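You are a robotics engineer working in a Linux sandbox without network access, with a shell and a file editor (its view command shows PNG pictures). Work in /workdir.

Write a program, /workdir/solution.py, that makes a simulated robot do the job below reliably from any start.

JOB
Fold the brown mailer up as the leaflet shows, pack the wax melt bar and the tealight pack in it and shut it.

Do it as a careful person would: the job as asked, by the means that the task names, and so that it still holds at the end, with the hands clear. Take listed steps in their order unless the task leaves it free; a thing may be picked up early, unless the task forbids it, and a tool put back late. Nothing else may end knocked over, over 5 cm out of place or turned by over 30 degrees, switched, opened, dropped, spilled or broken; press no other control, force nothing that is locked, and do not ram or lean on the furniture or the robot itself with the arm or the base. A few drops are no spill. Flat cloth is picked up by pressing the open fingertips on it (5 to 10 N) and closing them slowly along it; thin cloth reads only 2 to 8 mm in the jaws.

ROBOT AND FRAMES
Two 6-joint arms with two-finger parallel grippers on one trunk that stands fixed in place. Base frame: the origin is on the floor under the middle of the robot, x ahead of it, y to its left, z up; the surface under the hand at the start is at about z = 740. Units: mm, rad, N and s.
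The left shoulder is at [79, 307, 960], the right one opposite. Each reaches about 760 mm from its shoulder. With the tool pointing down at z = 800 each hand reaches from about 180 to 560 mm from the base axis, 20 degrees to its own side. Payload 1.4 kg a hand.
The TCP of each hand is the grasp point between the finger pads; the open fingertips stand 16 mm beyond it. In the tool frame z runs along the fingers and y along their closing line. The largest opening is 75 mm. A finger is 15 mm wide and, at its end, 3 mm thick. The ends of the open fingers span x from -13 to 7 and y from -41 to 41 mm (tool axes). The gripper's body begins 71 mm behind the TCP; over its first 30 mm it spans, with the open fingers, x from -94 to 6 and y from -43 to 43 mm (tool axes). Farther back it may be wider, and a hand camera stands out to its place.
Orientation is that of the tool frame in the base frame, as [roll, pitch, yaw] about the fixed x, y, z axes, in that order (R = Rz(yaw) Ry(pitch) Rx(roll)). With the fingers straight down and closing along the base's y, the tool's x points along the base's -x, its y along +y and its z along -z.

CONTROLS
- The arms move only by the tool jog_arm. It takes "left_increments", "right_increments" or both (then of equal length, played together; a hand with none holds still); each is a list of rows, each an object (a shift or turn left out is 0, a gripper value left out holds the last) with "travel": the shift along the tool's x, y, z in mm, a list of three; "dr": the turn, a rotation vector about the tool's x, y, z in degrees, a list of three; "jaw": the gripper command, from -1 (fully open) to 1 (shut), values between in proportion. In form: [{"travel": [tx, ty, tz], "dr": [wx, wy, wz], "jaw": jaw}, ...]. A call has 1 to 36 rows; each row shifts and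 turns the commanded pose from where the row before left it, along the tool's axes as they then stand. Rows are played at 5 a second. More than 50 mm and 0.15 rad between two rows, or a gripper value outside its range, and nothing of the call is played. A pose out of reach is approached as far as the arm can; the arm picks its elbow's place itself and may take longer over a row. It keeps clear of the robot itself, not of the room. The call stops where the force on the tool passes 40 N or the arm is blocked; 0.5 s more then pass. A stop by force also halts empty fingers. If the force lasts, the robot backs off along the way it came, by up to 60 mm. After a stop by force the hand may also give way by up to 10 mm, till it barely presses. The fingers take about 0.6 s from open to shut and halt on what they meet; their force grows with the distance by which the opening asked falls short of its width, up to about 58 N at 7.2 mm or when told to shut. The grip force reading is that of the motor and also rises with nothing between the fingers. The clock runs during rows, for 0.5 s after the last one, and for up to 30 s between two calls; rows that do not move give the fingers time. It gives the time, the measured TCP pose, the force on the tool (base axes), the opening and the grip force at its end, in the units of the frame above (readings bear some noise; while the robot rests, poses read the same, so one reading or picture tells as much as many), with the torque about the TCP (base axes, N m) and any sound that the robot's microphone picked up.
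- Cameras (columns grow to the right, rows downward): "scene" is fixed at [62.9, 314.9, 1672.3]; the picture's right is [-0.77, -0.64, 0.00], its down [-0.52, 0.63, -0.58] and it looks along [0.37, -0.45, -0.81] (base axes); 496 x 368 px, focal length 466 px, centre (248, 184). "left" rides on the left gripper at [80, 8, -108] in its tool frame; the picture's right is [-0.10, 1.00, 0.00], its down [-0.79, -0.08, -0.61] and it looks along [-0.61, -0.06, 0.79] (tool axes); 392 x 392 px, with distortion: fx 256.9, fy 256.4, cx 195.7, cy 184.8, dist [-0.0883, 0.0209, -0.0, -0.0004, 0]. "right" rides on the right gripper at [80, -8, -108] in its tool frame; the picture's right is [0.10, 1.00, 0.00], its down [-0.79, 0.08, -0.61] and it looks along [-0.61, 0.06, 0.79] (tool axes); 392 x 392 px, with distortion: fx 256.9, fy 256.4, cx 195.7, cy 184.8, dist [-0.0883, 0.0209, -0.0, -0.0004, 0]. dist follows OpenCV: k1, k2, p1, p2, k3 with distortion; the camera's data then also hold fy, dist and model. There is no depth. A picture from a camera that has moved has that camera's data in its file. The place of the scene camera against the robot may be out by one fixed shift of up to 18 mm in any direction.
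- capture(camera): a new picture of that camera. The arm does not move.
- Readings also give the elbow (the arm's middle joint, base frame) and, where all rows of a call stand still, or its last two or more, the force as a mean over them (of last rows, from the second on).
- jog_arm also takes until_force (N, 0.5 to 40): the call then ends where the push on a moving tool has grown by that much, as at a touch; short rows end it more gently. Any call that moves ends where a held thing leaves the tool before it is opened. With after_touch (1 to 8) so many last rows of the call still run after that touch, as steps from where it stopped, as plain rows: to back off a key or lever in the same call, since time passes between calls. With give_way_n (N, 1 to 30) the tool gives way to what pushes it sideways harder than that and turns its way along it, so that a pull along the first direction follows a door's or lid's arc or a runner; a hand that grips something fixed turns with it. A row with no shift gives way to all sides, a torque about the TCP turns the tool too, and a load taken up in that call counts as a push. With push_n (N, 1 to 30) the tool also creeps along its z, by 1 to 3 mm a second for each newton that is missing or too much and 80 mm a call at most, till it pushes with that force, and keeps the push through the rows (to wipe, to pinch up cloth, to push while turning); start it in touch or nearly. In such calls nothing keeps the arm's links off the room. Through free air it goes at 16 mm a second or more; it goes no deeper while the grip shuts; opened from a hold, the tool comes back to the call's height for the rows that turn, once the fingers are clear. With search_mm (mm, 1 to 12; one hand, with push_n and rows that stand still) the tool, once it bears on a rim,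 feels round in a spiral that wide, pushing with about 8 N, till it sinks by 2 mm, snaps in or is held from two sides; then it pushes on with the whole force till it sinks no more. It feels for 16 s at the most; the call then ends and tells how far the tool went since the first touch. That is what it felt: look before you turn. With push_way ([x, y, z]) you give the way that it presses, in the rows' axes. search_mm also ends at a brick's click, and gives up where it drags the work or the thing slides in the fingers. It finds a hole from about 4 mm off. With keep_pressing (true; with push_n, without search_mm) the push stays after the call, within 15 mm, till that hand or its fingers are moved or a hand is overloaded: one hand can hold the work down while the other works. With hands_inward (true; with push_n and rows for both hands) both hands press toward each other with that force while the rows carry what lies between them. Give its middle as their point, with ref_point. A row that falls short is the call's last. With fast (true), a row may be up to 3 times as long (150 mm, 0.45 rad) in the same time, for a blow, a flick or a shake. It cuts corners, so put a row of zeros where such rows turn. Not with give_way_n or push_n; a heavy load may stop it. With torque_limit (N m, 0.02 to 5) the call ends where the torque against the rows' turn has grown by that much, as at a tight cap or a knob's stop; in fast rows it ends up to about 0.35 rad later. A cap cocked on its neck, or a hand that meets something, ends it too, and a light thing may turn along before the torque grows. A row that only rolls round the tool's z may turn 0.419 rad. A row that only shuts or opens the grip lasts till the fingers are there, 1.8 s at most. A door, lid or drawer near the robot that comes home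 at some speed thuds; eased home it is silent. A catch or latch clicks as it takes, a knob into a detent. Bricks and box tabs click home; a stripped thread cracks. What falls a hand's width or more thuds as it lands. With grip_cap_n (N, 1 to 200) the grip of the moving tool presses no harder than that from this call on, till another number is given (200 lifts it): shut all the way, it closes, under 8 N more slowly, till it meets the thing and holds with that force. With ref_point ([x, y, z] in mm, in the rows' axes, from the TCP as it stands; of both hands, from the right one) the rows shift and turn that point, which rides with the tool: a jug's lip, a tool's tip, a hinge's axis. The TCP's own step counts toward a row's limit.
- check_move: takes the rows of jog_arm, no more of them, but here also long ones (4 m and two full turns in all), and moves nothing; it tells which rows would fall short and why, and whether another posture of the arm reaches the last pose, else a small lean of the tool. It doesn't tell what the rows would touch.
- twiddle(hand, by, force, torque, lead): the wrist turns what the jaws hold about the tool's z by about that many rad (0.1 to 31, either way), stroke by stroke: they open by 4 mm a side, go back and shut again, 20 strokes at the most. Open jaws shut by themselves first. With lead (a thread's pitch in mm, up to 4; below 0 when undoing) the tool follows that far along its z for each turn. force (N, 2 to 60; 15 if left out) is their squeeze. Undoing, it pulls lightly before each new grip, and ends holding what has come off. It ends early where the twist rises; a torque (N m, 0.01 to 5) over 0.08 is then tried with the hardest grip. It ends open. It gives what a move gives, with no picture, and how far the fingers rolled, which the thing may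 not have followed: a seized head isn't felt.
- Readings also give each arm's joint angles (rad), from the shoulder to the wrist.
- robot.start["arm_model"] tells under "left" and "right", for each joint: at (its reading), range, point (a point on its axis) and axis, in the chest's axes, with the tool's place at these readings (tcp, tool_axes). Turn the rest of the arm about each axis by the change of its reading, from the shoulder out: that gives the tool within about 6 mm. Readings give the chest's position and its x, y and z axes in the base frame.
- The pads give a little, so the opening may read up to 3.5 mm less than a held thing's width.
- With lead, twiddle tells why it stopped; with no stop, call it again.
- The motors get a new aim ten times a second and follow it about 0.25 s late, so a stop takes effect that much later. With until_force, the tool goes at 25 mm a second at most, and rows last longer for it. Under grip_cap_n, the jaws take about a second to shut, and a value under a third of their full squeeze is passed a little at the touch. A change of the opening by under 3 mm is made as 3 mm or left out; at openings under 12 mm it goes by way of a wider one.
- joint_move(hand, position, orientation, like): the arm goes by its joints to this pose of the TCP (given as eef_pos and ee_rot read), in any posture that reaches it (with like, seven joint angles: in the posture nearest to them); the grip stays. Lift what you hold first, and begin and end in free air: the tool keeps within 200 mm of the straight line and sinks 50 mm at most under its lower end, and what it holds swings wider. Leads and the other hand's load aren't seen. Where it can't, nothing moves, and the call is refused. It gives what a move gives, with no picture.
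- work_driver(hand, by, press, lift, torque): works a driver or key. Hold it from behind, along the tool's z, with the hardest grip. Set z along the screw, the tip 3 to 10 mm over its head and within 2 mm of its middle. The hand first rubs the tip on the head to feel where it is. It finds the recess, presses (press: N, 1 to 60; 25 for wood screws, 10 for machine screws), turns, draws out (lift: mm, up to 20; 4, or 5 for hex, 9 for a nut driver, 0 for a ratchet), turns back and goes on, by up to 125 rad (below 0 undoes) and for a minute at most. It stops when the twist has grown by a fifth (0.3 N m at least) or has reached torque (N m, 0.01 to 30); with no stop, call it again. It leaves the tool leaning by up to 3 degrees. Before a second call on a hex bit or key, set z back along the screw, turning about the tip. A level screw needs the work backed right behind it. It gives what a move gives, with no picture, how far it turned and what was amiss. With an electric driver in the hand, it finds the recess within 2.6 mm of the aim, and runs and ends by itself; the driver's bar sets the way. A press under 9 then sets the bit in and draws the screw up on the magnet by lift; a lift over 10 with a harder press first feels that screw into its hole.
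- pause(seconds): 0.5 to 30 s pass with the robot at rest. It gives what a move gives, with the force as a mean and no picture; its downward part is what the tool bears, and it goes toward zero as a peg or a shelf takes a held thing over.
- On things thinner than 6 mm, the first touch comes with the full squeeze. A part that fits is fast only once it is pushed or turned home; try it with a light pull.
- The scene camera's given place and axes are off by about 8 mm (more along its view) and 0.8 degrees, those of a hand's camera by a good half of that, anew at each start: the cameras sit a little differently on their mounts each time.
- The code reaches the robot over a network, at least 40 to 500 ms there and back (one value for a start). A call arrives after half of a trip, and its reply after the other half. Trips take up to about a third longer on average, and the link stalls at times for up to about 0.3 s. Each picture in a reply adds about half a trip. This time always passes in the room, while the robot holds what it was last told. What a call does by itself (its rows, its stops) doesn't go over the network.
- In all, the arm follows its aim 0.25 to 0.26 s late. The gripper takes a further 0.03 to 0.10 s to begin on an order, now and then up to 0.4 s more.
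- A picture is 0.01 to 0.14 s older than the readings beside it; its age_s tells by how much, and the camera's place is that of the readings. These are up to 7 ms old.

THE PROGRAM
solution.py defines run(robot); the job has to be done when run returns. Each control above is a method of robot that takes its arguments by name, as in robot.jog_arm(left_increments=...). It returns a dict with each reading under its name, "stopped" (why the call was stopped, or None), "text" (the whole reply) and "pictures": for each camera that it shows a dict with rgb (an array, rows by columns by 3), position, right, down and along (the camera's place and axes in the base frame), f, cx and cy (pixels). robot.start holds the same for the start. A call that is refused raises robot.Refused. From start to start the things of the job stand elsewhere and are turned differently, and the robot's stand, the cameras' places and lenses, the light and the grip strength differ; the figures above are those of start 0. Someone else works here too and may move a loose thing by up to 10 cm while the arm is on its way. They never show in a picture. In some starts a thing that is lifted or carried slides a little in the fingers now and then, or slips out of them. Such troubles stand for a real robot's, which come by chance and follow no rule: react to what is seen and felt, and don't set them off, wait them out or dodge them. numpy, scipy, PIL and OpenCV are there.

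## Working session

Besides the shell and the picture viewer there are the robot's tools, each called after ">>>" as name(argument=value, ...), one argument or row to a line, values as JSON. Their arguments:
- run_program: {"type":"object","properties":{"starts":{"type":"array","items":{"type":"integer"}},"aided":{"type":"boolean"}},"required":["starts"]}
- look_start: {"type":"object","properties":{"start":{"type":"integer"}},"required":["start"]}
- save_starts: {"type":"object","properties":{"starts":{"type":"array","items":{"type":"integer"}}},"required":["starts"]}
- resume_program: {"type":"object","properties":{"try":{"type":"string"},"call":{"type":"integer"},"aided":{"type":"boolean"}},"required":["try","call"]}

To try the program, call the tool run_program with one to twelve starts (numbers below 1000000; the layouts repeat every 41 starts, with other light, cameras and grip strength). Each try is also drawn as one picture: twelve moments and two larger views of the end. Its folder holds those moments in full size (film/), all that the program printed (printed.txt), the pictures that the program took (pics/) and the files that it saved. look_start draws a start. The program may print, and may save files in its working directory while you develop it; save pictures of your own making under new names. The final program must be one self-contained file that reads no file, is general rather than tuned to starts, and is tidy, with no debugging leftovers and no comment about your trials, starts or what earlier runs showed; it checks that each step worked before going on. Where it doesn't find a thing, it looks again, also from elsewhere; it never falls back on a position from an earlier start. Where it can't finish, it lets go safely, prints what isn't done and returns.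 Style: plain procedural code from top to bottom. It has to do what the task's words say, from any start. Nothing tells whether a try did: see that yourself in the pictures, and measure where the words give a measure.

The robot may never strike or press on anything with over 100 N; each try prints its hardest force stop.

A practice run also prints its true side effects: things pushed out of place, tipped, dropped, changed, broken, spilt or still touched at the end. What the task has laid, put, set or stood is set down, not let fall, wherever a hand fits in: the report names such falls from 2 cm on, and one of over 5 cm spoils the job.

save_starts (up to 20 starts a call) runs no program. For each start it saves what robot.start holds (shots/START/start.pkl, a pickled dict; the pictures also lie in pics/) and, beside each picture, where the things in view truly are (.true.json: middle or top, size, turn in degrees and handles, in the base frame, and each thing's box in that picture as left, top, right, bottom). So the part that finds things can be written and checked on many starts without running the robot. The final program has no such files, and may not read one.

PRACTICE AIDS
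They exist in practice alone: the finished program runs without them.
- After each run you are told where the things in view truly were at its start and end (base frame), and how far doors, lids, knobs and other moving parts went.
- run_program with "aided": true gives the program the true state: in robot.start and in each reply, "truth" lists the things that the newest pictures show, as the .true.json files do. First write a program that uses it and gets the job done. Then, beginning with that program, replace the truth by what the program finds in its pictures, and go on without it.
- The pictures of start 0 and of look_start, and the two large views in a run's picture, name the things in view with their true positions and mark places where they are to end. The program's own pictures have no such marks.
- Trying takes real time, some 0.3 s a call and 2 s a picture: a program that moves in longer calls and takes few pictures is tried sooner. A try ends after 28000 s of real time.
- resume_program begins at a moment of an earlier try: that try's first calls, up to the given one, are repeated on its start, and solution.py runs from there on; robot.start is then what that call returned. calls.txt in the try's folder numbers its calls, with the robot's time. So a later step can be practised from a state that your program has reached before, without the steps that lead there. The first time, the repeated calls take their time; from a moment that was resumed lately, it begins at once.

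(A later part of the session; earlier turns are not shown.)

```bash
cd /workdir/dev; sed -n 315,590p job.py
```

```text
    hold_front("right", 0)
    middle = free_middle(250, 250)
    move(speed=200, left=tool(vec(330, middle + 330, 960), vec(0.2, -0.2, -1), -EX))
    carry_box("right", middle, -62)
    back_off("right", 70, 40)
    move(speed=200, right=tool(vec(330, middle - 260, 900), vec(0.2, 0.4, -1), -EX))
    look()


# ---------------------------------------------------------------- ears and side walls

def side_finger(side, point, elevation, lean=25, force=(0, 0, 0), gap=0):
    """The inner fingertip of a hand that comes from its own side, leaning away from the lid."""
    down = vec(-cosd(elevation), 0, -sind(elevation))
    middle = vec(*point) + gap / 2 * vec(sind(elevation), 0, -cosd(elevation))
    return place(middle, cosd(lean) * down + sind(lean) * EY, -EY, force, gap, side)


def beside(side):
    return side_finger(side, (190, -80, 150), 42, 10)


def push_ear(side, end, peak):
    name = "front" if end == FRONT else "back"
    if state.angles[f"{side} {name} ear"] > 68:
        return

    def finger(degrees, radius=36, force=0.0):
        inward = slope(state.angles[name] + 90, end)
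        out, ahead = cosd(degrees) * EX + sind(degrees) * inward, cosd(degrees) * inward - sind(degrees) * EX
        point = on_wall(84.9, state.angles[name], 30, end) + radius * out - 5 * ahead
        return side_finger(side, point, 32, 20 + 10 * end, -force * EX)

    move(speed=150, **{side: [finger(-10, 85), finger(-16, 50), finger(-20)]})
    move(speed=50, rest=30, **{side: [finger(a, force=max(0, a - 30) / 60) for a in np.linspace(0, peak, 8)]})
    peek('peak')
    move(speed=90, **{side: [finger(a) for a in np.linspace(peak - 15, 50, 4)] + [finger(30, 80), side_finger(side, (190, -20, 100), 45)]})
    expect(mm=4, degrees=3, **{name: (None, 5), f"{side} {name} ear": (83, 15)})
    look()
    check(f"{side} {name} ear", 68)


def fold_ears(side):
    holder = OTHER[side]
    move(speed=150, rest=2, **{holder: way(goal(holder), -14 * EZ), side: side_finger(side, (190, -20, 100), 45)})
    look()
    push_ear(side, FRONT, 143)
    push_ear(side, BACK, 148)


def fold_right_ears():
    hold_front("left")
    carry_box("left", free_middle(250, 250))
    fold_ears("right")
    move(speed=150, right=side_finger("right", (150, -30, 140), 70))


def fold_left_ears():
    hold_front("right")
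    if state.arms["left"].grip:
        back_off("left", 90, 40)
    expect(mm=4, degrees=3, front=(None, 5))
    fold_ears("left")


def raise_side(side):
    """The other hand tips the mailer, so that this one gets under the side wall and can push it up."""
    if state.angles[side + " outer"] > 35:
        return
    holder = OTHER[side]
    held = goal(holder)
    move(speed=120, **{holder: [way(held, -3 * EZ), way(swung(side, held, vec(-88, 0, 0), EY, -9), -3 * EZ)],
                       side: [side_finger(side, (250, 0, 75), 40), side_finger(side, (243, 0, 40), 40)]})
    peek('tipped')
    move(speed=70, **{side: [side_finger(side, (236, 0, 16), 40), side_finger(side, (203, 0, 16), 40)]})
    move(speed=60, **{holder: [way(held), way(held, -14 * EZ)], side: side_finger(side, (195, 0, 30), 38)})
    move(speed=80, **{side: [side_finger(side, (160, 0, 45), 35), side_finger(side, (120, 0, 48), 35)]})
    move(speed=60, rest=10, **{side: side_finger(side, (92, 0, 48), 35, force=-2 * EX)})
    move(speed=100, **{side: [side_finger(side, (130, 0, 40), 35), side_finger(side, (200, 0, 50), 35)]})
    expect(mm=6, degrees=4, front=(None, 5), back=(None, 4), **{side + " outer": (50, 15), side + " top": (2, 4), side + " inner": (2, 4)})
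    look()
    check(side + " outer", 35)


def raise_left_side():
    hold_front("right")
    raise_side("left")
    move(speed=150, left=side_finger("left", (290, 0, 110), 45))
    carry_box("right", free_middle(180, 250), x=WORK_X - 20)
    held, angle = goal("right"), state.angles["front"]
    hinge = on_wall(0, 0, 0, FRONT)
    move(speed=40, rest=5, right=way(swung("right", held, hinge, EX, angle - 95), -10 * EZ))
    move(speed=40, right=swung("right", held, hinge, EX, angle - 87))
    back_off("right", 90, 40)
    expect(mm=8, degrees=5, front=(85, 4))
    look()


def ear_pinch(wall, back=0, force=(0, 0, 0), opening=None):
    """The right hand's fingers astride the right back ear."""
    point = on_wall(88, wall, 34, BACK) + 22 * slope(wall + 90) + back * slope(wall + 65)
    return place(point, -slope(wall + 54), -EY, force, opening)


def lid_finger(side, point, lid, elevation, swing=0, gap=0, push=(0, 0, 0)):
    """The front fingertip at (across, up the lid, off its inner face); the hand comes from its own side."""
    axes = np.stack([EX, slope(90 + lid), slope(180 + lid)], 1)
    back = vec(cosd(elevation) * cosd(swing), sind(elevation), cosd(elevation) * sind(swing))
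    middle = vec(*point) - gap / 2 * vec(-sind(swing), 0, cosd(swing))
    return place(on_wall(0, 90, WALL, BACK) + axes @ middle, -axes @ back, -axes[:, 1], axes @ push, gap, side)


def wing_pinch(side, wing, radius=30, gap=0, lid=None):
    """Fingers astride a wing of the lid that stands at this angle."""
    swing = max(wing, 16)
    point = vec(77 + radius * cosd(wing), 50 + 0.3 * (radius - 30), radius * sind(wing)) + gap / 2 * vec(-sind(swing), 0, cosd(swing))
    return lid_finger(side, point, state.angles["back"] - 90 + state.angles["lid"] if lid is None else lid, 14, swing, gap)


def at_wing(side, radius):
    return wing_pinch(side, state.angles[side + " lid wing"], radius, 56)


def bend_lid_back():
    """The left hand twists the lid back by its wing, out of the way of the hands."""
    if state.angles["lid"] < -24:
        return
    move(speed=150, left=[at_wing("left", 125), at_wing("left", 90)])
    look()
    move(speed=80, left=[at_wing("left", 70), at_wing("left", 24)])
    pinch("wing", left=wing_pinch("left", 16, 24))
    move(speed=70, rest=10, left=[wing_pinch("left", 30, 24, lid=a) for a in np.linspace(state.angles["lid"], -70, 6)])
    peek('lid back')
    move(speed=90, left=[wing_pinch("left", 22, 24, lid=a) for a in (-55, -40)])
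    back_off("left", 80, 40)
    move(speed=150, left=[side_finger("left", (240, 0, 120), 35), side_finger("left", (205, 0, 55), 35)])
    expect(mm=6, degrees=4, back=(85, 6), lid=(-36, 8), **{"left lid wing": (15, 8)})
    look()
    if state.angles["lid"] > -24:
        raise Trouble("the lid does not stay bent back")


def square_back_wall():
    """The right hand takes the back wall by its ear and holds it upright."""
    wall = state.angles["back"]
    move(speed=150, right=[ear_pinch(wall, 110, opening=40), ear_pinch(wall, 60)])
    look()
    wall = state.angles["back"]
    move(speed=60, rest=1, right=[ear_pinch(wall, 45), ear_pinch(wall)])
    pinch("back ear", right=ear_pinch(wall))
    command = 88
    move(speed=50, rest=2, right=[ear_pinch(a, 0, -3 * k * EZ) for k, a in enumerate(np.linspace(wall, command, 5))])
    expect(mm=6, degrees=4, tilt=(1, 3), back=(87, 8), **{"right back ear": (88, 4)})
    look()
    check("back", 75)
    bend_lid_back()
    move(speed=150, left=side_finger("left", (205, 0, 55), 35))
    for _ in range(4):
        if abs(state.angles["back"] - 87.5) < 3.5:
            return
        command += np.clip(0.8 * (87.5 - state.angles["back"]), -8, 8)
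        move(speed=50, rest=2, right=ear_pinch(command, 0, -12 * EZ))
        expect(mm=4, degrees=3, back=(87.5, 5))
        look()
    raise Trouble("the back wall cannot be held upright")


def straddle(side, inner, outer, down=0):
    """Open fingers with their tips at two places (x, z) of the side wall's cross-section."""
    across = vec(*outer) - inner
    elevation = 90 + np.degrees(np.arctan2(across[1], across[0]))
    return side_finger(side, (inner[0], -4, inner[1]), elevation, 25, -down * EZ, np.linalg.norm(across))


def astride(side, z, gap, down=0):
    return side_finger(side, (85 - gap / 2, -4, z), 90, 25, -down * EZ, gap)


def roll_side(side):
    """One finger keeps the outer wall upright while the other rolls the inner wall over the ears."""
    move(speed=70, **{side: [side_finger(side, (130, 0, 48), 35), side_finger(side, (102, 0, 48), 35)]})
    move(speed=80, **{side: [side_finger(side, (108, 0, 70), 35, gap=20), side_finger(side, (112, 0, 100), 35, gap=60), straddle(side, (60, 106), (102, 44))]})
    move(speed=50, **{side: straddle(side, (36, 70), (96, 38), 1)})
    move(speed=40, **{side: [straddle(side, (38, 42), (93, 28), 2), straddle(side, (50, 22), (92, 17), 2), straddle(side, (58, 14), (91, 13))]})
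    peek('rolled')


def seat_side(side, clicks):
    """Squeeze the double wall and rock it, so that the tab sweeps across its slot. Gives the x of the wall's middle."""
    move(speed=30, rest=5, options=dict(grip_cap_n=200), **{side: astride(side, 17, 0)})
    ease_off(side)
    grip, pivot = goal(side), vec(abs(where(side)[0]), 0, 45)

    def rocked(degrees, down=0, gap=0):
        return way(swung(side, grip, pivot, EY, degrees), -down * EZ, gap)

    for down in (0, 13, 16):
        if state.clicks == clicks:
            move(rest=1, **{side: rocked(0, gap=14)})
            move(rest=5, options=dict(grip_cap_n=10), **{side: rocked(6)})
            move(speed=4, rest=2, **{side: [rocked(6, down), rocked(-1, down)]})
            move(rest=1, **{side: rocked(0)})
            peek('rocked %d' % down)
    move(rest=1, options=dict(grip_cap_n=200), **{side: astride(side, 24, 28)})
    return pivot[0]


def press_side(side, middle, clicks):
    """Press on the inner edge of the double wall's top, so that the tab goes all the way into its slot."""
    def finger(x, z, down=0):
        return side_finger(side, (x, -4, z), 90, 25, -down * EZ)

    move(speed=100, **{side: astride(side, 85, 28)})
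    for x in middle - vec(2.5, 5.5, 0):
        if state.clicks == clicks:
            move(speed=60, rest=2, **{side: [finger(x, 85), finger(x, 74)]})
            move(speed=20, rest=4, **{side: [finger(x, 64), finger(x, 62, 9), finger(x, 60, 18)]})
            show(side, 'pressed')
            move(speed=80, **{side: [finger(x, 64), finger(x, 85)]})
    move(speed=60, **{side: astride(side, 85, 28)})


def close_side(side):
    parts = {"outer": (89.6, 1), "top": (81, 4), "inner": (99, 4), "front ear": (89.5, 1), "back ear": (89.5, 1)}
    parts = {f"{side} {part}": angle for part, angle in parts.items()}
    clicks = state.clicks
    try:
        roll_side(side)
        middle = seat_side(side, clicks)
        if state.clicks == clicks:
            press_side(side, middle, clicks)
    finally:
        expect(mm=5, degrees=3, front=(88, 3), back=(88, 3), **parts)
        if state.clicks > clicks:
            state.locked |= {"front", "back", *parts}
    if state.clicks == clicks:
        raise Trouble(f"the {side} side wall does not click home")


def close_left_side():
    if "left outer" not in state.locked:
        square_back_wall()
        close_side("left")


def hold_side(side):
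    """Take the mailer by a finished side wall."""
    if not state.arms[OTHER[side]].grip:
        move(speed=150, **{side: astride(side, 110, 36)})
        look()
    move(speed=70, **{side: astride(side, 30, 28)})
    pinch("side wall", **{side: astride(side, 30, 0)})


def close_right_side():
    if "right outer" in state.locked:
        return
    hold_side("left")
    if state.arms["right"].grip:
        back_off("right", 90, 40)
    fly(right=side_finger("right", (200, -30, 140), 50))
    carry_box("left", free_middle(180, 250))
    move(rest=1, left=way(goal("left"), -12 * EZ))
    look()
    raise_side("right")
    close_side("right")
    move(speed=120, right=[astride("right", 100, 30), beside("right")])
    ease_off("left")
    centre_box()


def centre_box():
    """Bring the open box to where both hands reach all of it."""
    y = free_middle(180, 180)
    if not is_placed(flat_pose(WORK_X, y, -90), 20, 7):
        if not state.arms["left"].grip:
```

```bash
cd /workdir/dev; cat motion.py model.py
```

```text
import re
from contextlib import suppress
from types import SimpleNamespace

import cv2
import numpy as np
from scipy.spatial.transform import Rotation

# ---------------------------------------------------------------- geometry

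SIDES = ("left", "right")
SIGN = {"left": -1, "right": 1}
OTHER = {"left": "right", "right": "left"}
TABLE_Z = 740.0
EX, EY, EZ = np.eye(3)


def vec(*values):
    return np.array(values, float)


def sind(degrees):
    return np.sin(np.radians(degrees))


def cosd(degrees):
    return np.cos(np.radians(degrees))


def wrap(degrees):
    return (degrees + 180) % 360 - 180


def unit(v):
    v = np.asarray(v, float)
    return v / np.linalg.norm(v)


def turn(rotvec):
    return cv2.Rodrigues(np.asarray(rotvec, float))[0]


def rotvec_of(matrix):
    return Rotation.from_matrix(matrix).as_rotvec()


def about(axis, degrees):
    return turn(unit(axis) * np.radians(degrees))


def frame(rotation=np.eye(3), origin=(0, 0, 0)):
    result = np.eye(4)
    result[:3, :3], result[:3, 3] = rotation, origin
    return result


def apply(transform, points):
    return np.asarray(points, float) @ transform[:3, :3].T + transform[:3, 3]


def invert(transform):
    return frame(transform[:3, :3].T, -transform[:3, :3].T @ transform[:3, 3])


def blend(a, b, share):
    rotation = a[:3, :3] @ turn(share * rotvec_of(a[:3, :3].T @ b[:3, :3]))
    return frame(rotation, a[:3, 3] + share * (b[:3, 3] - a[:3, 3]))


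def flat_pose(x, y, degrees):
    return frame(about(EZ, degrees), (x, y, TABLE_Z))


def heading(pose):
    return np.degrees(np.arctan2(pose[1, 0], pose[0, 0]))


def tool(point, along, edge):
    """Fingertip pose: fingers pointing `along`, their straight edge facing `edge`."""
    z = unit(along)
    x = unit(edge - z * (z @ edge))
    return frame(np.stack([x, np.cross(z, x), z], 1), point)


# ---------------------------------------------------------------- arms

JOINTS = [0, 1, 3, 4, 5, 6]
TIP = frame(origin=(0, 0, 16))
STIFFNESS = vec(80, 80, 80, 10, 10, 10)
LAG = np.radians([0.31, 1.08, 0.85, 1.0, 0.87, 0.8])
SAG = np.radians([0.0, 0.5, 0.5, 10.0, 13.0, 10.0])
ROW_MM, ROW_RAD = 46.0, 0.14
NO_ERROR = np.zeros(9)

state = SimpleNamespace()


class Trouble(Exception):
    """A step did not work."""


def set_up(robot):
    state.robot, state.reply, state.arms, state.clicks = robot, robot.start, {}, 0
    chest = vec(*robot.start["chest position"])
    for side in SIDES:
        model = robot.start["arm_model"][side]
        home = frame(Rotation.from_matrix(np.array(model["tool_axes"]).T).as_matrix(), model["tcp"] + chest)
        arm = SimpleNamespace(
            at=np.array(model["at"])[JOINTS], limits=np.array(model["range"])[JOINTS],
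            points=np.array(model["point"])[JOINTS] + chest,
            axes=np.array([unit(model["axis"][j]) for j in JOINTS]), home=home @ TIP,
            jaw=-1.0, error=NO_ERROR, lean=np.zeros(6), force=np.zeros(3), adrift=False, grip=None)
        state.arms[side] = arm
        arm.aim = read_tip(side)
        arm.goal = read_joints(side)


def forward(side, q, error=NO_ERROR):
    """Fingertip pose, Jacobian and joint places at the readings q; an arm's error is six angles and a shift."""
    arm = state.arms[side]
    rotation, shift, q = np.eye(3), error[6:], q + error[:6]
    points, axes = np.empty((6, 3)), np.empty((6, 3))
    for j in range(6):
        points[j], axes[j] = rotation @ arm.points[j] + shift, rotation @ arm.axes[j]
        rotation = rotation @ turn(arm.axes[j] * (q[j] - arm.at[j]))
        shift = points[j] - rotation @ arm.points[j]
    pose = frame(rotation, shift) @ arm.home
    return pose, np.vstack([np.cross(axes, pose[:3, 3] - points).T, axes.T]), points


def inverse(side, pose, q, error=NO_ERROR, margin=0.035):
    """Joint angles for a fingertip pose; where it is out of reach the lean gives way, not the place."""
    low, high = state.arms[side].limits.T + [[margin], [-margin]]
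    low = np.maximum(low, [-9, -9, 0.42, -9, -9, -9])
    weight = vec(1, 1, 1, 25, 25, 25)
    q = np.clip(q, low, high)
    for _ in range(60):
        now, jacobian, _ = forward(side, q, error)
        miss = np.r_[pose[:3, 3] - now[:3, 3], cv2.Rodrigues(pose[:3, :3] @ now[:3, :3].T)[0].ravel()]
        jacobian = jacobian * weight[:, None]
        for _ in range(3):
            step = np.linalg.solve(jacobian.T @ jacobian + 2.0 * np.eye(6), jacobian.T @ (miss * weight))
            stuck = ((q <= low) & (step < 0)) | ((q >= high) & (step > 0))
            if not stuck.any():
                break
            jacobian[:, stuck] = 0
        q = np.clip(q + step * min(1.0, 0.3 / (np.abs(step).max() + 1e-9)), low, high)
        if np.abs(step).max() < 1e-4:
            break
    return q, np.linalg.norm(miss[:3]), np.degrees(np.linalg.norm(miss[3:]))


def read_tip(side):
    rotation = Rotation.from_euler("xyz", state.reply[side + "_ee_rot"]).as_matrix()
    return frame(rotation, state.reply[side + "_eef_pos"]) @ TIP


def read_joints(side):
    return inverse(side, read_tip(side), np.array(state.reply[side + "_joint angles"])[JOINTS], margin=-0.05)[0]


def tip(side):
    """Where the fingertips are, with the measured error of this arm taken out."""
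    return forward(side, read_joints(side), state.arms[side].error)[0]


def goal(side):
    return forward(side, state.arms[side].goal, state.arms[side].error)[0]


def opening_of(side):
    return state.reply[side + "_opening"]


def jaw_for(opening):
    return float(np.clip(1 - opening / 37.5, -1, 1))


def way(pose, force=(0, 0, 0), opening=None):
    return SimpleNamespace(pose=pose, force=np.asarray(force, float), opening=opening)


def sag(side, q):
    """By how much each joint must be led to bear the part of the hand's weight that the motors miss."""
    pose, jacobian, points = forward(side, q)
    return SAG * np.cross(jacobian[3:].T, apply(pose, (-30, 0, -130)) - points)[:, 2] / 1000


def order_for(side, q, force=np.zeros(3)):
    """The aim that brings the joints to q: each is led by its friction and by the wanted force."""
    arm = state.arms[side]
    arm.lean = np.clip(arm.lean + (q - arm.goal) / np.radians(0.12), -1, 1)
    arm.goal, arm.force = q, force
    torque = forward(side, q)[1][:3].T @ force / 1000
    order = q + LAG * arm.lean + sag(side, q) + torque / STIFFNESS
    return forward(side, np.clip(order, *(arm.limits.T + [[0.005], [-0.005]])))[0]


def plan_rows(side, ways, shares):
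    """Rows that lead along straight lines through the waypoints."""
    arm = state.arms[side]
    rows, start, force = [], goal(side), arm.force
    for point, part in zip(ways, shares):
        for share in part:
            q, miss, lean = inverse(side, blend(start, point.pose, share), arm.goal, arm.error)
            rows.append((order_for(side, q, force + (point.force - force) * share), point.opening))
        if miss > 2 or lean > 6 or q[4] < 0.25: print('IK', side, 'miss %.0f lean %.0f' % (miss, lean), np.round(q, 2).tolist())
        start, force = point.pose, point.force
    return rows


def spread(span, speed, last):
    """Shares of a stretch at the ends of its rows; a last stretch slows down, so that the arm does not overshoot."""
    brake = [mm for mm in (12.0, 3.0) if last and mm < 0.6 * min(span, speed / 5)]
    cruise = 1 - max(brake, default=0) / max(span, 1e-6)
    count = max(1, int(np.ceil(cruise * span / (speed / 5) - 0.2)))
    return list(np.linspace(0, cruise, count + 1)[1:]) + [1 - mm / span for mm in brake[1:]] + [1.0] * bool(brake)


def posture(side, pose):
    """Joint angles for a pose, found from the middle of the joints' ranges."""
    arm = state.arms[side]
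    offset = pose[:3, 3] - arm.points[0]
    swing = np.arctan2(offset[1], offset[0]) * arm.axes[0, 2]
    found = [inverse(side, pose, vec(swing, 0.4, 1.7, 0.6, 1.3, roll), arm.error) for roll in (0, -1.4, 1.4)]
    return min(found, key=lambda result: round(result[1] + result[2]))


def fly(speed=220, **hands):
    """Go through free air by the joints; the fingertips keep above the straight line between both ends."""
    ends = {side: way(point) if isinstance(point, np.ndarray) else point for side, point in hands.items()}
    joints = {side: (state.arms[side].goal, posture(side, end.pose)[0]) for side, end in ends.items()}
    spans = [max(np.linalg.norm((ends[side].pose - goal(side))[:3, 3]), 170 * np.abs(b - a).max()) for side, (a, b) in joints.items()]
    shares = spread(max(spans), speed, True)
    rows = {side: [] for side in ends}
    for side, (a, b) in joints.items():
        first, last = forward(side, a)[0][:3, 3], forward(side, b)[0][:3, 3]
        for share in shares:
            q = a + share * (b - a)
            pose = frame(forward(side, q)[0][:3, :3], first + share * (last - first))
            rows[side].append((order_for(side, inverse(side, pose, q)[0]), ends[side].opening))
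    play(rows)
    anchor(*ends)


def anchor(*sides):
    """In free air: state the aims outright, since after a stop they are known only roughly."""
    for side in sides:
        arm = state.arms[side]
        if arm.adrift:
            pose = arm.aim @ invert(TIP)
            with suppress(state.robot.Refused):
                state.reply = state.robot.joint_move(hand=side, position=pose[:3, 3].tolist(), like=state.reply[side + "_joint angles"],
                                                     orientation=Rotation.from_matrix(pose[:3, :3]).as_euler("xyz").tolist())
                arm.adrift = False


def split_rows(rows):
    """The same rows of absolute aims, with long steps divided."""
    last, result = {side: state.arms[side].aim for side in rows}, {side: [] for side in rows}
    for row in zip(*rows.values()):
        steps = [TIP @ invert(last[side]) @ aim @ invert(TIP) for side, (aim, _) in zip(rows, row)]
        parts = 1 + int(max(max(np.linalg.norm(step[:3, 3]) / ROW_MM, np.linalg.norm(rotvec_of(step[:3, :3])) / ROW_RAD) for step in steps))
        for side, (aim, opening) in zip(rows, row):
            result[side] += [(blend(last[side], aim, (part + 1) / parts), opening) for part in range(parts)]
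            last[side] = aim
    return result


def increment(side, aim, opening):
    arm = state.arms[side]
    step = TIP @ invert(arm.aim) @ aim @ invert(TIP)
    arm.aim, arm.jaw = aim, arm.jaw if opening is None else jaw_for(opening)
    return {"travel": step[:3, 3].tolist(), "dr": np.degrees(rotvec_of(step[:3, :3])).tolist(), "jaw": arm.jaw}


def play(rows, **options):
    """Send rows of absolute fingertip aims. After a harmless stop both hands take up their aims again and go on."""
    stops = 0
    while any(rows.values()):
        rows = split_rows(rows)
        aims = {side: state.arms[side].aim for side in SIDES}
        state.reply = state.robot.jog_arm(**{side + "_increments": [increment(side, *row) for row in part[:36]]
                                             for side, part in rows.items()}, **options)
        state.clicks += "click" in state.reply["text"]
        fault = state.reply["stopped"] or next((line for line in state.reply["text"].splitlines() if "short" in line), None)
        count, done = len(next(iter(rows.values()))), 36
        if fault:
            print("STOP", fault[:150])
            stops += 1
            for side in SIDES:
                state.arms[side].aim, state.arms[side].adrift = read_tip(side), True
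            if stops > 3 or "blocked" in fault or "force" in fault:
                for side in SIDES:
                    state.arms[side].goal, state.arms[side].force = read_joints(side), np.zeros(3)
                raise Trouble("a move was stopped: " + fault)
            rows = {side: rows.get(side, [(aims[side], None)] * count) for side in SIDES}
            done = min(int(re.search(r"row (\d+)|$", fault).group(1) or 1), count - ("short" not in fault))
        rows = {side: part[done:] for side, part in rows.items()}


def move(speed=100, rest=0, options={}, **hands):
    """Move one or both hands through poses or waypoints at `speed` mm/s."""
    paths = {}
    for side, path in hands.items():
        path = path if isinstance(path, list) else [path]
        paths[side] = [way(point) if isinstance(point, np.ndarray) else point for point in path]
    length = max(len(path) for path in paths.values())
    spans = np.zeros(length)
    for side, path in paths.items():
        path += [path[-1]] * (length - len(path))
        poses = [goal(side)] + [point.pose for point in path]
        for k, (a, b) in enumerate(zip(poses, poses[1:])):
            spans[k] = max(spans[k], np.linalg.norm(b[:3, 3] - a[:3, 3]), 200 * np.linalg.norm(rotvec_of(a[:3, :3].T @ b[:3, :3])))
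    shares = [spread(span, speed, k == length - 1) for k, span in enumerate(spans)]
    rows = {side: plan_rows(side, path, shares) for side, path in paths.items()}
    play({side: part + [part[-1]] * rest for side, part in rows.items()}, **options)


def touch(side, pose, depth=5.0, height=12.0):
    """Set the fingertips down near `pose` and stay where they landed."""
    move(speed=120, **{side: frame(origin=(0, 0, height)) @ pose})
    move(speed=35, rest=1, **{side: frame(origin=(0, 0, -depth)) @ pose})
    state.arms[side].goal = read_joints(side)
    return tip(side)

# ---------------------------------------------------------------- the mailer

HALF_DEPTH, WALL, LID, FLAP = 51.5, 63.0, 99.6, 58.0
FLAP_TIP = HALF_DEPTH + WALL + LID + FLAP
FRONT, BACK = -1, 1
WORK_X = 405.0


def cut_panels():
    """Each panel's parent and its outline on the flat blank; the first two corners lie on its crease."""
    def symmetric(half):
        return [(-half[0][0], half[0][1])] + half + [(-x, y) for x, y in half[:0:-1]]

    panels = {"base": (None, symmetric([(88.2, -51.5), (88.2, 51.5)])),
              "front": ("base", [(-x, -y) for x, y in symmetric([(84.9, 51.5), (84.9, 114.5), (12, 114.5), (8, 106), (0.1, 103)])]),
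              "back": ("base", symmetric([(84.9, 51.5), (84.9, 114.5)])),
              "lid": ("back", symmetric([(77.1, 114.5), (77.1, 214.1)])),
              "flap": ("lid", symmetric([(72, 214.1), (72, 252), (66.5, 266.5), (52, 272)]))}
    ear = [(84.9, 113), (84.9, 55), (128, 55), (131.5, 59), (131.5, 97), (108, 111)]
    for side in SIDES:
        for name, parent, outline in (
                ("back ear", "back", ear), ("front ear", "front", [(x, -y) for x, y in ear[1::-1] + ear[:1:-1]]),
                ("outer", "base", [(88.2, 53), (88.2, -53), (151.3, -53), (151.3, 53)]),
                ("top", side + " outer", [(151.3, 51), (151.3, -51), (158.2, -51), (158.2, 51)]),
                ("inner", side + " top", [(158.2, 49), (158.2, -49), (219.3, -46), (219.3, 46)]),
                ("lid wing", "lid", [(77.1, 209), (77.1, 116), (90, 119), (105, 129), (120, 146), (130, 160), (130, 190)])):
            if side == "left":
                outline = [(-x, y) for x, y in outline[1::-1] + outline[:1:-1]]
            panels[f"{side} {name}"] = (parent, outline)
    return {name: (parent, np.array([(x, y, 1.5) for x, y in outline])) for name, (parent, outline) in panels.items()}


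PANELS = cut_panels()
HINGES = list(PANELS)[1:]


def fold(angles):
    """Where each panel is, in the mailer's frame, at these angles of the creases."""
    poses = {"base": np.eye(4)}
    for name in HINGES:
        parent, outline = PANELS[name]
        rotation = about(outline[1] - outline[0], angles[name])
        poses[name] = poses[parent] @ frame(rotation, outline[0] - rotation @ outline[0])
    return poses


def corner(name, point):
    return apply(fold(state.angles)[name], (*point, 1.5))
```

```bash
cd /workdir/dev; cat see.py track.py
```

```text
# ---------------------------------------------------------------- finding the mailer's edges in a picture

NAMES = list(PANELS)
MAP_CORNER = vec(-225, -120)
OUTLINE, CREASE, CORNER, FINGER = range(4)


def map_panels():
    """A picture of the flat blank, a pixel to the millimetre, that holds each panel's number."""
    numbers = np.full((400, 450), -1, np.int16)
    for number, (_, outline) in enumerate(PANELS.values()):
        cv2.fillPoly(numbers, [np.int32(np.round((outline[:, :2] - MAP_CORNER) * 16))], number, shift=4)
    return numbers


PANEL_MAP = map_panels()


def panel_at(points):
    column, row = np.clip(np.round(points[..., :2] - MAP_CORNER), 0, (449, 399)).astype(int).T
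    return PANEL_MAP[row, column].T


def cut_edges():
    """Short pieces of all cuts and creases: their panel and their two ends on the flat blank."""
    pieces = []
    for number, (_, outline) in enumerate(PANELS.values()):
        for a, b in zip(outline, np.roll(outline, -1, 0)):
            ends = np.linspace(a, b, 1 + max(1, round(np.linalg.norm(b - a) / 8)))
            for p, q in zip(ends, ends[1:]):
                beyond = panel_at((p + q) / 2 + 1.2 * np.cross(unit(b - a), EZ))
                if np.linalg.norm(b - a) > 3 and (beyond < 0 or PANELS[NAMES[beyond]][0] != NAMES[number]):
                    pieces.append((number, p, q))
    return np.array([piece[0] for piece in pieces]), np.array([piece[1:] for piece in pieces])


EDGE_PANEL, EDGE_ENDS = cut_edges()


def pixels(picture, points):
    """Where points, given in the camera's frame, are in its picture."""
    xy = points[..., :2] / np.maximum(points[..., 2:], 1.0)
    k1, k2 = picture.get("dist", (0, 0))[:2]
    r2 = np.minimum((xy ** 2).sum(-1, keepdims=True), 2.0)
    return xy * (1 + k1 * r2 + k2 * r2 ** 2) * (picture["f"], picture.get("fy", picture["f"])) + (picture["cx"], picture["cy"])


def placed(poses, panels, points):
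    return np.einsum("nij,n...j->n...i", poses[panels, :3, :3], points) + poses[panels, :3, 3].reshape(-1, *[1] * (points.ndim - 2), 3)


def first_hit(poses, points):
    """The panel that the line of sight through each point meets first, and at what share of the way to the point."""
    eyes = -np.einsum("kji,kj->ki", poses[:, :3, :3], poses[:, :3, 3])[:, None]
    sights = points @ poses[:, :3, :3]
    share = (1.5 - eyes[..., 2]) / (sights[..., 2] + 1e-9)
    met = (panel_at(eyes + share[..., None] * sights) == np.arange(len(poses))[:, None]) & (share > 0)
    share = np.where(met, share, np.inf)
    return np.where(met.any(0), share.argmin(0), -1), share.min(0)


def colour_layers(rgb):
    """Redness, lightness and a mask of the robot's dark hand."""
    logs = np.log(cv2.GaussianBlur(rgb.astype(np.float32), (0, 0), 0.6) + 6)
    soft = cv2.blur(logs, (5, 5))
    hand = np.uint8((soft[..., 0] - soft[..., 2] < 0.42) & (soft[..., 0] < 4.75))
    hand = cv2.dilate(cv2.morphologyEx(hand, cv2.MORPH_OPEN, np.ones((5, 5))), np.ones((7, 7)))
    return np.dstack([logs[..., 0] - logs[..., 1], logs[..., 1], 1 - hand]).astype(np.float32)


def edges_in_view(picture, poses, everywhere=False):
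    """The pieces of edge that the camera should see; `poses` are those of the panels in the camera's frame."""
    ends = placed(poses, EDGE_PANEL, EDGE_ENDS)
    middle = ends.mean(1)
    distance = np.linalg.norm(middle, axis=1)
    spot = pixels(picture, middle)
    inside = (spot > 0).all(1) & (spot < picture["rgb"].shape[1::-1]).all(1)
    chosen = np.flatnonzero((middle[:, 2] > 30) & (inside | everywhere))
    chosen = chosen[(1 - first_hit(poses, middle[chosen])[1]) * distance[chosen] < 4]
    ends, middle, distance, spot = ends[chosen], middle[chosen], distance[chosen, None], spot[chosen]
    face = poses[EDGE_PANEL[chosen], :3, 2]
    across = np.cross(ends[:, 1] - ends[:, 0], middle)
    across /= np.linalg.norm(across, axis=1, keepdims=True) + 1e-9
    near, far = (first_hit(poses, middle + sign * across * (1.5 + distance / 150))[0] for sign in (-1, 1))
    across[(near < 0) & (far >= 0)] *= -1
    outline = (near < 0) != (far < 0)
    flat = (near >= 0) & (far >= 0) & ((poses[near, :3, 2] * poses[far, :3, 2]).sum(1) > 0.9)
    toward = np.where(outline, (face * across).sum(1), -(face * middle).sum(1))
    lift = 1.5 * np.sign(toward)[:, None]
    run = pixels(picture, ends[:, 1]) - pixels(picture, ends[:, 0])
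    length = np.linalg.norm(run, axis=1) + 1e-9
    normal = run[:, ::-1] * (1, -1) / length[:, None]
    normal *= np.sign((normal * (pixels(picture, middle + across) - spot)).sum(1))[:, None]
    return SimpleNamespace(panel=EDGE_PANEL[chosen], point=EDGE_ENDS[chosen].mean(1) + lift * EZ, normal=normal, length=length,
                           spot=pixels(picture, middle + lift * face), kind=np.where(outline, OUTLINE, np.where(flat, CREASE, CORNER)),
                           pitch=np.clip(0.6 * picture["f"] / distance[:, 0], 1, 2))


def crowding(edges):
    """How many pieces of edge fall on the same line of the picture as each one."""
    apart = edges.spot[:, None] - edges.spot
    across, along = (apart * edges.normal).sum(2), (apart * edges.normal[:, ::-1] * (1, -1)).sum(2)
    overlap = np.clip(0.5 + (edges.length[:, None] / 2 - abs(along)) / edges.length, 0, 1) * np.minimum(edges.length[:, None] / edges.length, 1)
    return np.maximum((overlap * np.exp(-(across / 3.5 / edges.pitch) ** 2) * (edges.normal @ edges.normal.T) ** 2).sum(0), 1)


def likeness(layers, edges, reach):
    """How much more the picture looks like each piece of edge than like anything else, at each shift across it."""
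    across = np.arange(-reach - 4, reach + 5)[:, None, None] * (edges.normal * edges.pitch[:, None])[:, None, None]
    along = np.linspace(-1, 1, 7)[:, None] * (edges.normal[:, ::-1] * (1, -1) * np.clip(edges.length / 2, 4, 9)[:, None])[:, None, None]
    grid = np.float32(edges.spot[:, None, None] + across + along)
    strips = cv2.remap(layers, grid.reshape(len(grid), -1, 2), None, cv2.INTER_LINEAR).reshape(*grid.shape[:3], 3)
    red, light, free = strips.mean(2).transpose(2, 0, 1)

    def band(layer, *shifts):
        return sum(layer[:, 4 + shift:5 + shift + 2 * reach] for shift in shifts) / len(shifts)

    step = band(red, -1, -2, -3, -4) - band(red, 1, 2, 3, 4)
    jump = band(light, -1, -2) - band(light, 1, 2)
    line = np.minimum(band(light, -3, -4), band(light, 3, 4)) - band(light, 0)
    odds = np.choose(edges.kind[:, None], [
        2.2 * np.tanh(step / 0.06) + 1.2 * np.tanh(abs(jump) / 0.08) - 1.6,
        3.0 * np.tanh(line / 0.04) - 1.2,
        2.0 * np.tanh(np.maximum(abs(jump) / 0.12, line / 0.06)) - 1.2,
        4.0 * np.tanh(-jump / 0.6) - 1.5])
    card = edges.kind[:, None] != FINGER
    open_view = (band(free, -4, 0, 4) > 0.9) | ~card
    return np.float32(np.exp((odds - 3 * (card & (band(red, -2, -3, -4) < 0.12))) * open_view)), open_view[:, reach]


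def climb(odds, weight, slopes, centre, starts, blurs):
    """From many starts, the likeliest parameters; they are scaled to be standard normal beforehand."""
    width, guess = odds.shape[1], starts
    for blur in blurs:
        table = np.log(0.3 + 0.7 * cv2.GaussianBlur(odds, (0, 1), blur, borderType=cv2.BORDER_REFLECT))
        rise = np.gradient(table, axis=1) * weight[:, None]
        pace = np.linalg.inv(np.eye(len(centre)) + slopes.T @ (slopes * (0.5 * weight / (blur ** 2 + 1))[:, None]))
        for _ in range(8):
            shift = np.clip((guess - centre) @ slopes.T + width // 2, 0, width - 1.001)
            cell, rest = shift.astype(int) + width * np.arange(len(odds)), shift % 1
            guess = guess + ((rise.take(cell) * (1 - rest) + rise.take(cell + 1) * rest) @ slopes - guess) @ pace
        match = table.take(cell) * (1 - rest) + table.take(cell + 1) * rest
        order = np.argsort(0.5 * (guess ** 2).sum(1) - match @ weight)[:max(1, len(guess) // 3)]
        guess = guess[order]
    return guess[0], match[order[0]]


def align(picture, layers, belief, moving, poses_at, edges_of=edges_in_view):
    """Fit the edges to a picture. `poses_at` gives the parts' poses in the camera's frame; it depends on `moving`."""
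    root = np.linalg.cholesky(belief.spread + 1e-12 * np.eye(len(belief.mean)))
    steps = 0.02 * np.sqrt(np.diag(belief.spread))[moving] + 1e-9
    guess, random = np.zeros(len(root)), np.random.default_rng(0)
    for reach, count, blurs in ((48, 250, (6, 4, 2.5, 1.5, 1)), (16, 20, (2.5, 1.5, 1)), (6, 1, (1, 0.7))):
        now = belief.mean + root @ guess
        edges = edges_of(picture, poses_at(now))
        if len(edges.kind) < 12:
            return belief

        def shifts(values):
            return (pixels(picture, placed(poses_at(values), edges.panel, edges.point)) * edges.normal).sum(1) / edges.pitch

        rest = shifts(now)
        slopes = np.array([(shifts(now + step * axis) - rest) / step for step, axis in zip(steps, np.eye(len(now))[moving])]).T @ root[moving]
        odds, open_view = likeness(layers, edges, reach)
        weight = np.minimum(edges.length, 12) / 24 / crowding(edges)
        starts = guess + random.normal(size=(count, len(guess))) * np.linspace(0, reach / 40, count)[:, None]
        guess, match = climb(odds, weight, slopes, guess, starts, blurs)
    trust = 0.3 * weight * (match > 0.3)
    spread = root @ np.linalg.inv(np.eye(len(root)) + slopes.T @ (slopes * trust[:, None])) @ root.T
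    return SimpleNamespace(mean=belief.mean + root @ guess, spread=(spread + spread.T) / 2,
                           score=belief.score + match @ weight - 0.5 * guess @ guess,
                           seen=belief.seen + np.bincount(edges.panel, weight * open_view, len(NAMES)),
                           matched=belief.matched + np.bincount(edges.panel, weight * match, len(NAMES)))


def belief_of(mean, spread):
    return SimpleNamespace(mean=mean, spread=spread, score=0.0, seen=np.zeros(len(NAMES)), matched=np.zeros(len(NAMES)))


def given_pose(picture):
    axes = np.array([picture["right"], picture["down"], picture["along"]]).T
    return frame(Rotation.from_matrix(axes).as_matrix(), picture["position"])


def finger_edges(picture, poses):
    """The outline of the open fingertips."""
    outline = np.array([(-25, 37.5, -20), (-5, 37.5, 0), (5.5, 37.5, 0), (5.5, 39.3, 0), (7, 40.5, -10), (7, 42.3, -20), (7, 44.3, -30)])
    marks = np.concatenate([np.linspace(a, b, 3, endpoint=False) for a, b in zip(outline, outline[1:])])
    ends = np.concatenate([np.stack([marks[:-1], marks[1:]], 1), np.stack([marks[1:], marks[:-1]], 1) * (1, -1, 1)])
    spots = pixels(picture, apply(poses[0], ends))
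    run = spots[:, 1] - spots[:, 0]
    ones = np.ones(len(ends), int)
    return SimpleNamespace(panel=0 * ones, point=ends.mean(1), spot=spots.mean(1), length=12 * ones, pitch=ones, kind=FINGER * ones,
                           normal=run[:, ::-1] * (1, -1) / np.linalg.norm(run, axis=1, keepdims=True))


def find_mount(side, picture):
    """Where a hand's camera truly sits, from the open fingertips in its picture."""
    mount = invert(read_tip(side)) @ given_pose(picture)

    def corrected(values):
        return mount @ frame(turn(values[:3]), values[3:])

    found = align(picture, colour_layers(picture["rgb"]), belief_of(np.zeros(6), np.diag([0.008] * 3 + [3.0] * 3) ** 2),
                  np.arange(6), lambda values: invert(corrected(values))[None], finger_edges)
    return corrected(found.mean)

# ---------------------------------------------------------------- keeping track of the mailer and the hands
# One vector holds what is not known exactly: the mailer's x, y and heading, its tilt about the back crease, the
# angles of its creases, a steady and a wandering part of each arm's error, and the error of the scene camera.

TILT = 3
SLOT = {name: 4 + k for k, name in enumerate(HINGES)}
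STEADY = {"left": np.arange(20, 29), "right": np.arange(29, 38)}
WANDER = {"left": np.arange(38, 47), "right": np.arange(47, 56)}
SCENE = np.arange(56, 62)
ITEMS = {"tealight pack": (120, 42, 19), "wax melt bar": (100, 42, 18)}
SURE, LOST = 0.3, 0.18
WANDER_SIZE = np.r_[np.radians([0.25, 0.25, 0.25, 0.6, 0.5, 0.5]), 1.5, 1.5, 2.0]


def start_tracking():
    spread = np.zeros((62, 62))
    spread[SCENE, SCENE] = vec(0.012, 0.012, 0.012, 10, 10, 14) ** 2
    for side in SIDES:
        steady = np.diag(np.r_[np.radians([1.5, 3, 4.5, 4.5, 2.5, 2.5]), 10, 10, 10] ** 2)
        at_tip = np.hstack([forward(side, read_joints(side))[1][:3], np.eye(3)])
        gain = steady @ at_tip.T @ np.linalg.inv(at_tip @ steady @ at_tip.T + 8 ** 2 * np.eye(3))
        spread[np.ix_(STEADY[side], STEADY[side])] = steady - gain @ at_tip @ steady
        spread[WANDER[side], WANDER[side]] = WANDER_SIZE ** 2
        state.arms[side].last_seen = np.zeros(9)
        state.arms[side].mount = invert(read_tip(side)) @ given_pose(state.reply["pictures"][side])
    adopt(belief_of(np.zeros(62), spread))
    state.last_angles, state.locked, state.items, state.tried, state.views = dict(state.angles), set(), {}, set(), []


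def assume(belief, slots, values, doubts):
    """The belief with some of its values set anew."""
    mean, spread = belief.mean.copy(), belief.spread.copy()
    mean[slots], spread[slots], spread[:, slots] = values, 0, 0
    spread[slots, slots] = np.square(doubts)
    return belief_of(mean, spread)


def expect(box=None, mm=0, degrees=0, tilt=(0, 0.7), **creases):
    """Note what the last moves should have done; a crease is given as (angle or None for unchanged, doubt)."""
    belief = assume(state.belief, TILT, *tilt)
    if box is not None:
        belief.mean[:3] = *box[:2, 3], heading(box)
    belief.spread[:3, :3] += np.diag([mm, mm, degrees]) ** 2
    for name, (angle, doubt) in creases.items():
        belief = assume(belief, SLOT[name], belief.mean[SLOT[name]] if angle is None else angle, doubt)
    adopt(belief)


def adopt(belief):
    state.belief, state.box = belief, flat_pose(*belief.mean[:3])
    state.angles = {name: belief.mean[slot] for name, slot in SLOT.items()}
    for side in SIDES:
        state.arms[side].error = belief.mean[STEADY[side]] + belief.mean[WANDER[side]]


def panel_poses(values):
    angles = {name: values[slot] + values[TILT] * (name == "back") for name, slot in SLOT.items()}
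    rotation, hinge = about(-EX, values[TILT]), HALF_DEPTH * EY
    return flat_pose(*values[:3]) @ frame(rotation, hinge - rotation @ hinge) @ np.array(list(fold(angles).values()))


def take_view(camera, picture=None):
    picture = picture or state.robot.capture(camera=camera)["pictures"][camera]
    view = SimpleNamespace(camera=camera, picture=picture, layers=colour_layers(picture["rgb"]))
    if camera in SIDES:
        arm, view.joints = state.arms[camera], read_joints(camera)
        now = np.r_[view.joints, arm.force / 20]
        kept = np.exp(-0.05 - np.linalg.norm(now - arm.last_seen) / 0.5)
        arm.last_seen, wander = now, WANDER[camera]
        for values in (state.belief.mean, state.belief.spread, state.belief.spread.T):
            values[wander] *= kept
        state.belief.spread[wander, wander] += (1 - kept ** 2) * WANDER_SIZE ** 2
    return view


def camera_pose(view, values):
    if view.camera == "scene":
        return given_pose(view.picture) @ frame(turn(values[SCENE[:3]]), values[SCENE[3:]])
    error = values[STEADY[view.camera]] + values[WANDER[view.camera]]
    return forward(view.camera, view.joints, error)[0] @ state.arms[view.camera].mount


def fit(views, belief):
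    belief = belief_of(belief.mean, belief.spread)
    for view in views:
        own = SCENE if view.camera == "scene" else np.r_[STEADY[view.camera], WANDER[view.camera]]
        belief = align(view.picture, view.layers, belief, np.r_[:20, own],
                       lambda values: invert(camera_pose(view, values)) @ panel_poses(values))
    return belief


def quality(belief):
    return belief.score / (belief.seen.sum() + 20)


def likely_places(view, prior, count=3):
    """Search the whole table for the mailer's outline, as it is folded now."""
    values, found = prior.mean.copy(), []
    to_camera = invert(camera_pose(view, values))
    red = cv2.blur(view.layers[..., 0], (3, 3))
    shifts = np.array([(x, y, 0) for x in range(-150, 171, 10) for y in range(-260, 221, 10)]) @ to_camera[:3, :3].T
    for degrees in range(-180, 180, 6):
        values[:3] = 420, 0, degrees
        poses = to_camera @ panel_poses(values)
        edges = edges_in_view(view.picture, poses, everywhere=True)
        rim = np.flatnonzero(edges.kind == OUTLINE)[::2]
        spots = pixels(view.picture, placed(poses, edges.panel[rim], edges.point[rim]) + shifts[:, None])
        inner, outer = (cv2.remap(np.dstack([red, view.layers[..., 2]]), np.float32(spots + side * edges.normal[rim]), None, cv2.INTER_LINEAR)
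                        for side in (-4, 4))
        score = (np.clip(inner[..., 0] - outer[..., 0], -0.06, 0.08) * inner[..., 1] * outer[..., 1]).sum(1)
        found.append((score.max(), *(shifts[score.argmax()] @ to_camera[:3, :3])[:2] + (420, 0), degrees))
    places = []
    for _, *place in sorted(found, reverse=True):
        if all(abs(wrap(place[2] - other[2])) > 15 for other in places):
            places.append(place)
    return places[:count]


def search(views, prior):
    """The best fit, wherever on the table the mailer is."""
    fits = [fit(views[k:] + views[:k], assume(prior, [0, 1, 2], place, (25, 25, 5)))
            for k, view in enumerate(views) for place in likely_places(view, prior)]
    return max(fits, key=lambda belief: belief.score)


def best_fit(views, prior):
    """Fit the pictures from what is expected; a panel that was to move far, or is not where it should be, is tried elsewhere too."""
    best = max(fit(views, prior), fit(views[::-1], prior), key=lambda belief: belief.score)
    for number, name in enumerate(HINGES, 1):
        expected, before = prior.mean[SLOT[name]], state.last_angles[name]
        trials = [(angle, 3) for angle in np.linspace(before, expected, int(abs(expected - before) / 20) + 1)[:-1]]
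        if name not in state.locked and best.seen[number] > 3 and best.matched[number] < 0.1 * best.seen[number] < quality(best) * best.seen[number]:
            trials += [(expected - 20, 6), (expected + 20, 6)]
        for angle, margin in trials:
            trial = assume(prior, SLOT[name], angle, 10)
            found = fit(views, trial)
            if found.score > best.score + margin and found.matched[number] > 0.3 * found.seen[number]:
                prior, best = trial, found
    return best


def widened(belief, mm, degrees, crease):
    spread = belief.spread.copy()
    spread[:20, :20] += np.diag([mm, mm, degrees, crease / 4] + [crease * (name not in state.locked) for name in HINGES]) ** 2
    return belief_of(belief.mean, spread)


def settle(views, belief):
    report(views, belief)
    if quality(belief) < LOST:
        raise Trouble("the mailer is not to be seen as it should be")
    adopt(belief)
    state.views, state.last_angles = views, dict(state.angles)


def look():
    """Find the mailer and the hands' errors anew; where the mailer is not as expected, look farther."""
    views = [take_view(camera) for camera in SIDES]
    prior = widened(state.belief, 1.2, 0.6, 1.2)
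    best = best_fit(views, prior)
    if quality(best) < SURE:
        views.append(take_view("scene"))
        best = max((best_fit(views, start) for start in (prior, widened(prior, 25, 10, 4))), key=lambda belief: belief.score)
    if quality(best) < SURE:
        found = search(views[::-1], widened(prior, 0, 0, 4))
        found = best_fit(views, assume(prior, [0, 1, 2], found.mean[:3], (8, 8, 3)))
        best = found if quality(found) > SURE else best
    settle(views, best)


def look_anew():
    """After a mishap: try every loose panel at all its angles, and the mailer at all places."""
    views = [take_view(camera) for camera in ("left", "right", "scene")]
    prior = widened(state.belief, 25, 10, 4)
    best = fit(views, prior)
    for attempt in range(2):
        for name in (name for name in HINGES if name not in state.locked):
            for angle in range(-40 if name == "lid" else 0, 101, 20):
                trial = assume(prior, SLOT[name], angle, 10)
                found = fit(views, trial) if abs(angle - best.mean[SLOT[name]]) > 12 else best
                if found.score > best.score + 4:
                    prior, best = assume(trial, [0, 1, 2], found.mean[:3], (15, 15, 6)), found
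        if quality(best) > SURE or attempt:
            break
        prior = assume(prior, [0, 1, 2], search(views[::-1], prior).mean[:3], (10, 10, 4))
        best = fit(views, prior)
    settle(views, best)


def top_view(view, height):
    """The picture's log colours as they lie on a level plane, at 2 mm a pixel, and where that plane is in view."""
    x, y = np.meshgrid(np.arange(200, 700, 2.0), np.arange(-620, 620, 2.0))
    points = apply(invert(camera_pose(view, state.belief.mean)), np.dstack([x, y, np.full_like(x, height)]))
    spots = np.float32(np.where(points[..., 2:] > 30, pixels(view.picture, points), -9))
    logs = np.log(cv2.GaussianBlur(view.picture["rgb"].astype(np.float32), (0, 0), 0.8) + 6)
    flat = cv2.remap(logs, spots, None, cv2.INTER_LINEAR)
    return flat, flat.min(2) > 1.7, np.dstack([x, y])


def find_item(view, name, floor=0):
    """How well, and where, an item's colour and size show in a picture."""
    length, width, height = ITEMS[name]
    flat, seen, places = top_view(view, TABLE_Z + floor + height / 2)
    red, green, blue = flat.transpose(2, 0, 1)
    wood = seen & (red - green > 0.05) & (green - blue > 0.15) & (green > 4.2)
    if wood.sum() < 500:
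        return 0.0, None
    warm, yellow = (layer - np.median(layer[wood]) for layer in (red - green, green - blue))
    if name == "tealight pack":
        mask = (yellow - 2.5 * warm > 0.3) & (yellow > 0.15)
    else:
        mask = (yellow < -0.25) & (red + blue - 2 * green > 0.06)
    mask = cv2.morphologyEx(np.float32(mask & seen & (green > 4.0)), cv2.MORPH_CLOSE, np.ones((5, 5)))
    foreign = np.float32(seen & (green > 4.2) & ((yellow < -0.2) | (warm < -0.12)) | (mask > 0))
    across, down = np.meshgrid(np.arange(-80, 81, 2.0), np.arange(-80, 81, 2.0))
    best = (0.0, None)
    for degrees in np.arange(0, 180, 3.0):
        outside = np.maximum(abs(across * cosd(degrees) + down * sind(degrees)) - length / 2,
                             abs(down * cosd(degrees) - across * sind(degrees)) - width / 2)
        inner, ring = np.clip(0.5 - outside / 8, 0, 1), np.clip(1 - abs(outside - 10) / 8, 0, 1)
        match = cv2.filter2D(mask, -1, inner / inner.sum()) - cv2.filter2D(foreign, -1, ring / ring.sum())
        _, score, _, (column, row) = cv2.minMaxLoc(match)
        if score > best[0]:
            best = score, flat_pose(*places[row, column], degrees)
    return best


def note_items(views):
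    """Keep the best sighting of each item."""
    for name in ITEMS:
        score, pose = max((find_item(view, name) for view in views), key=lambda found: found[0])
        if score > 0.62:
            state.items[name] = pose
```

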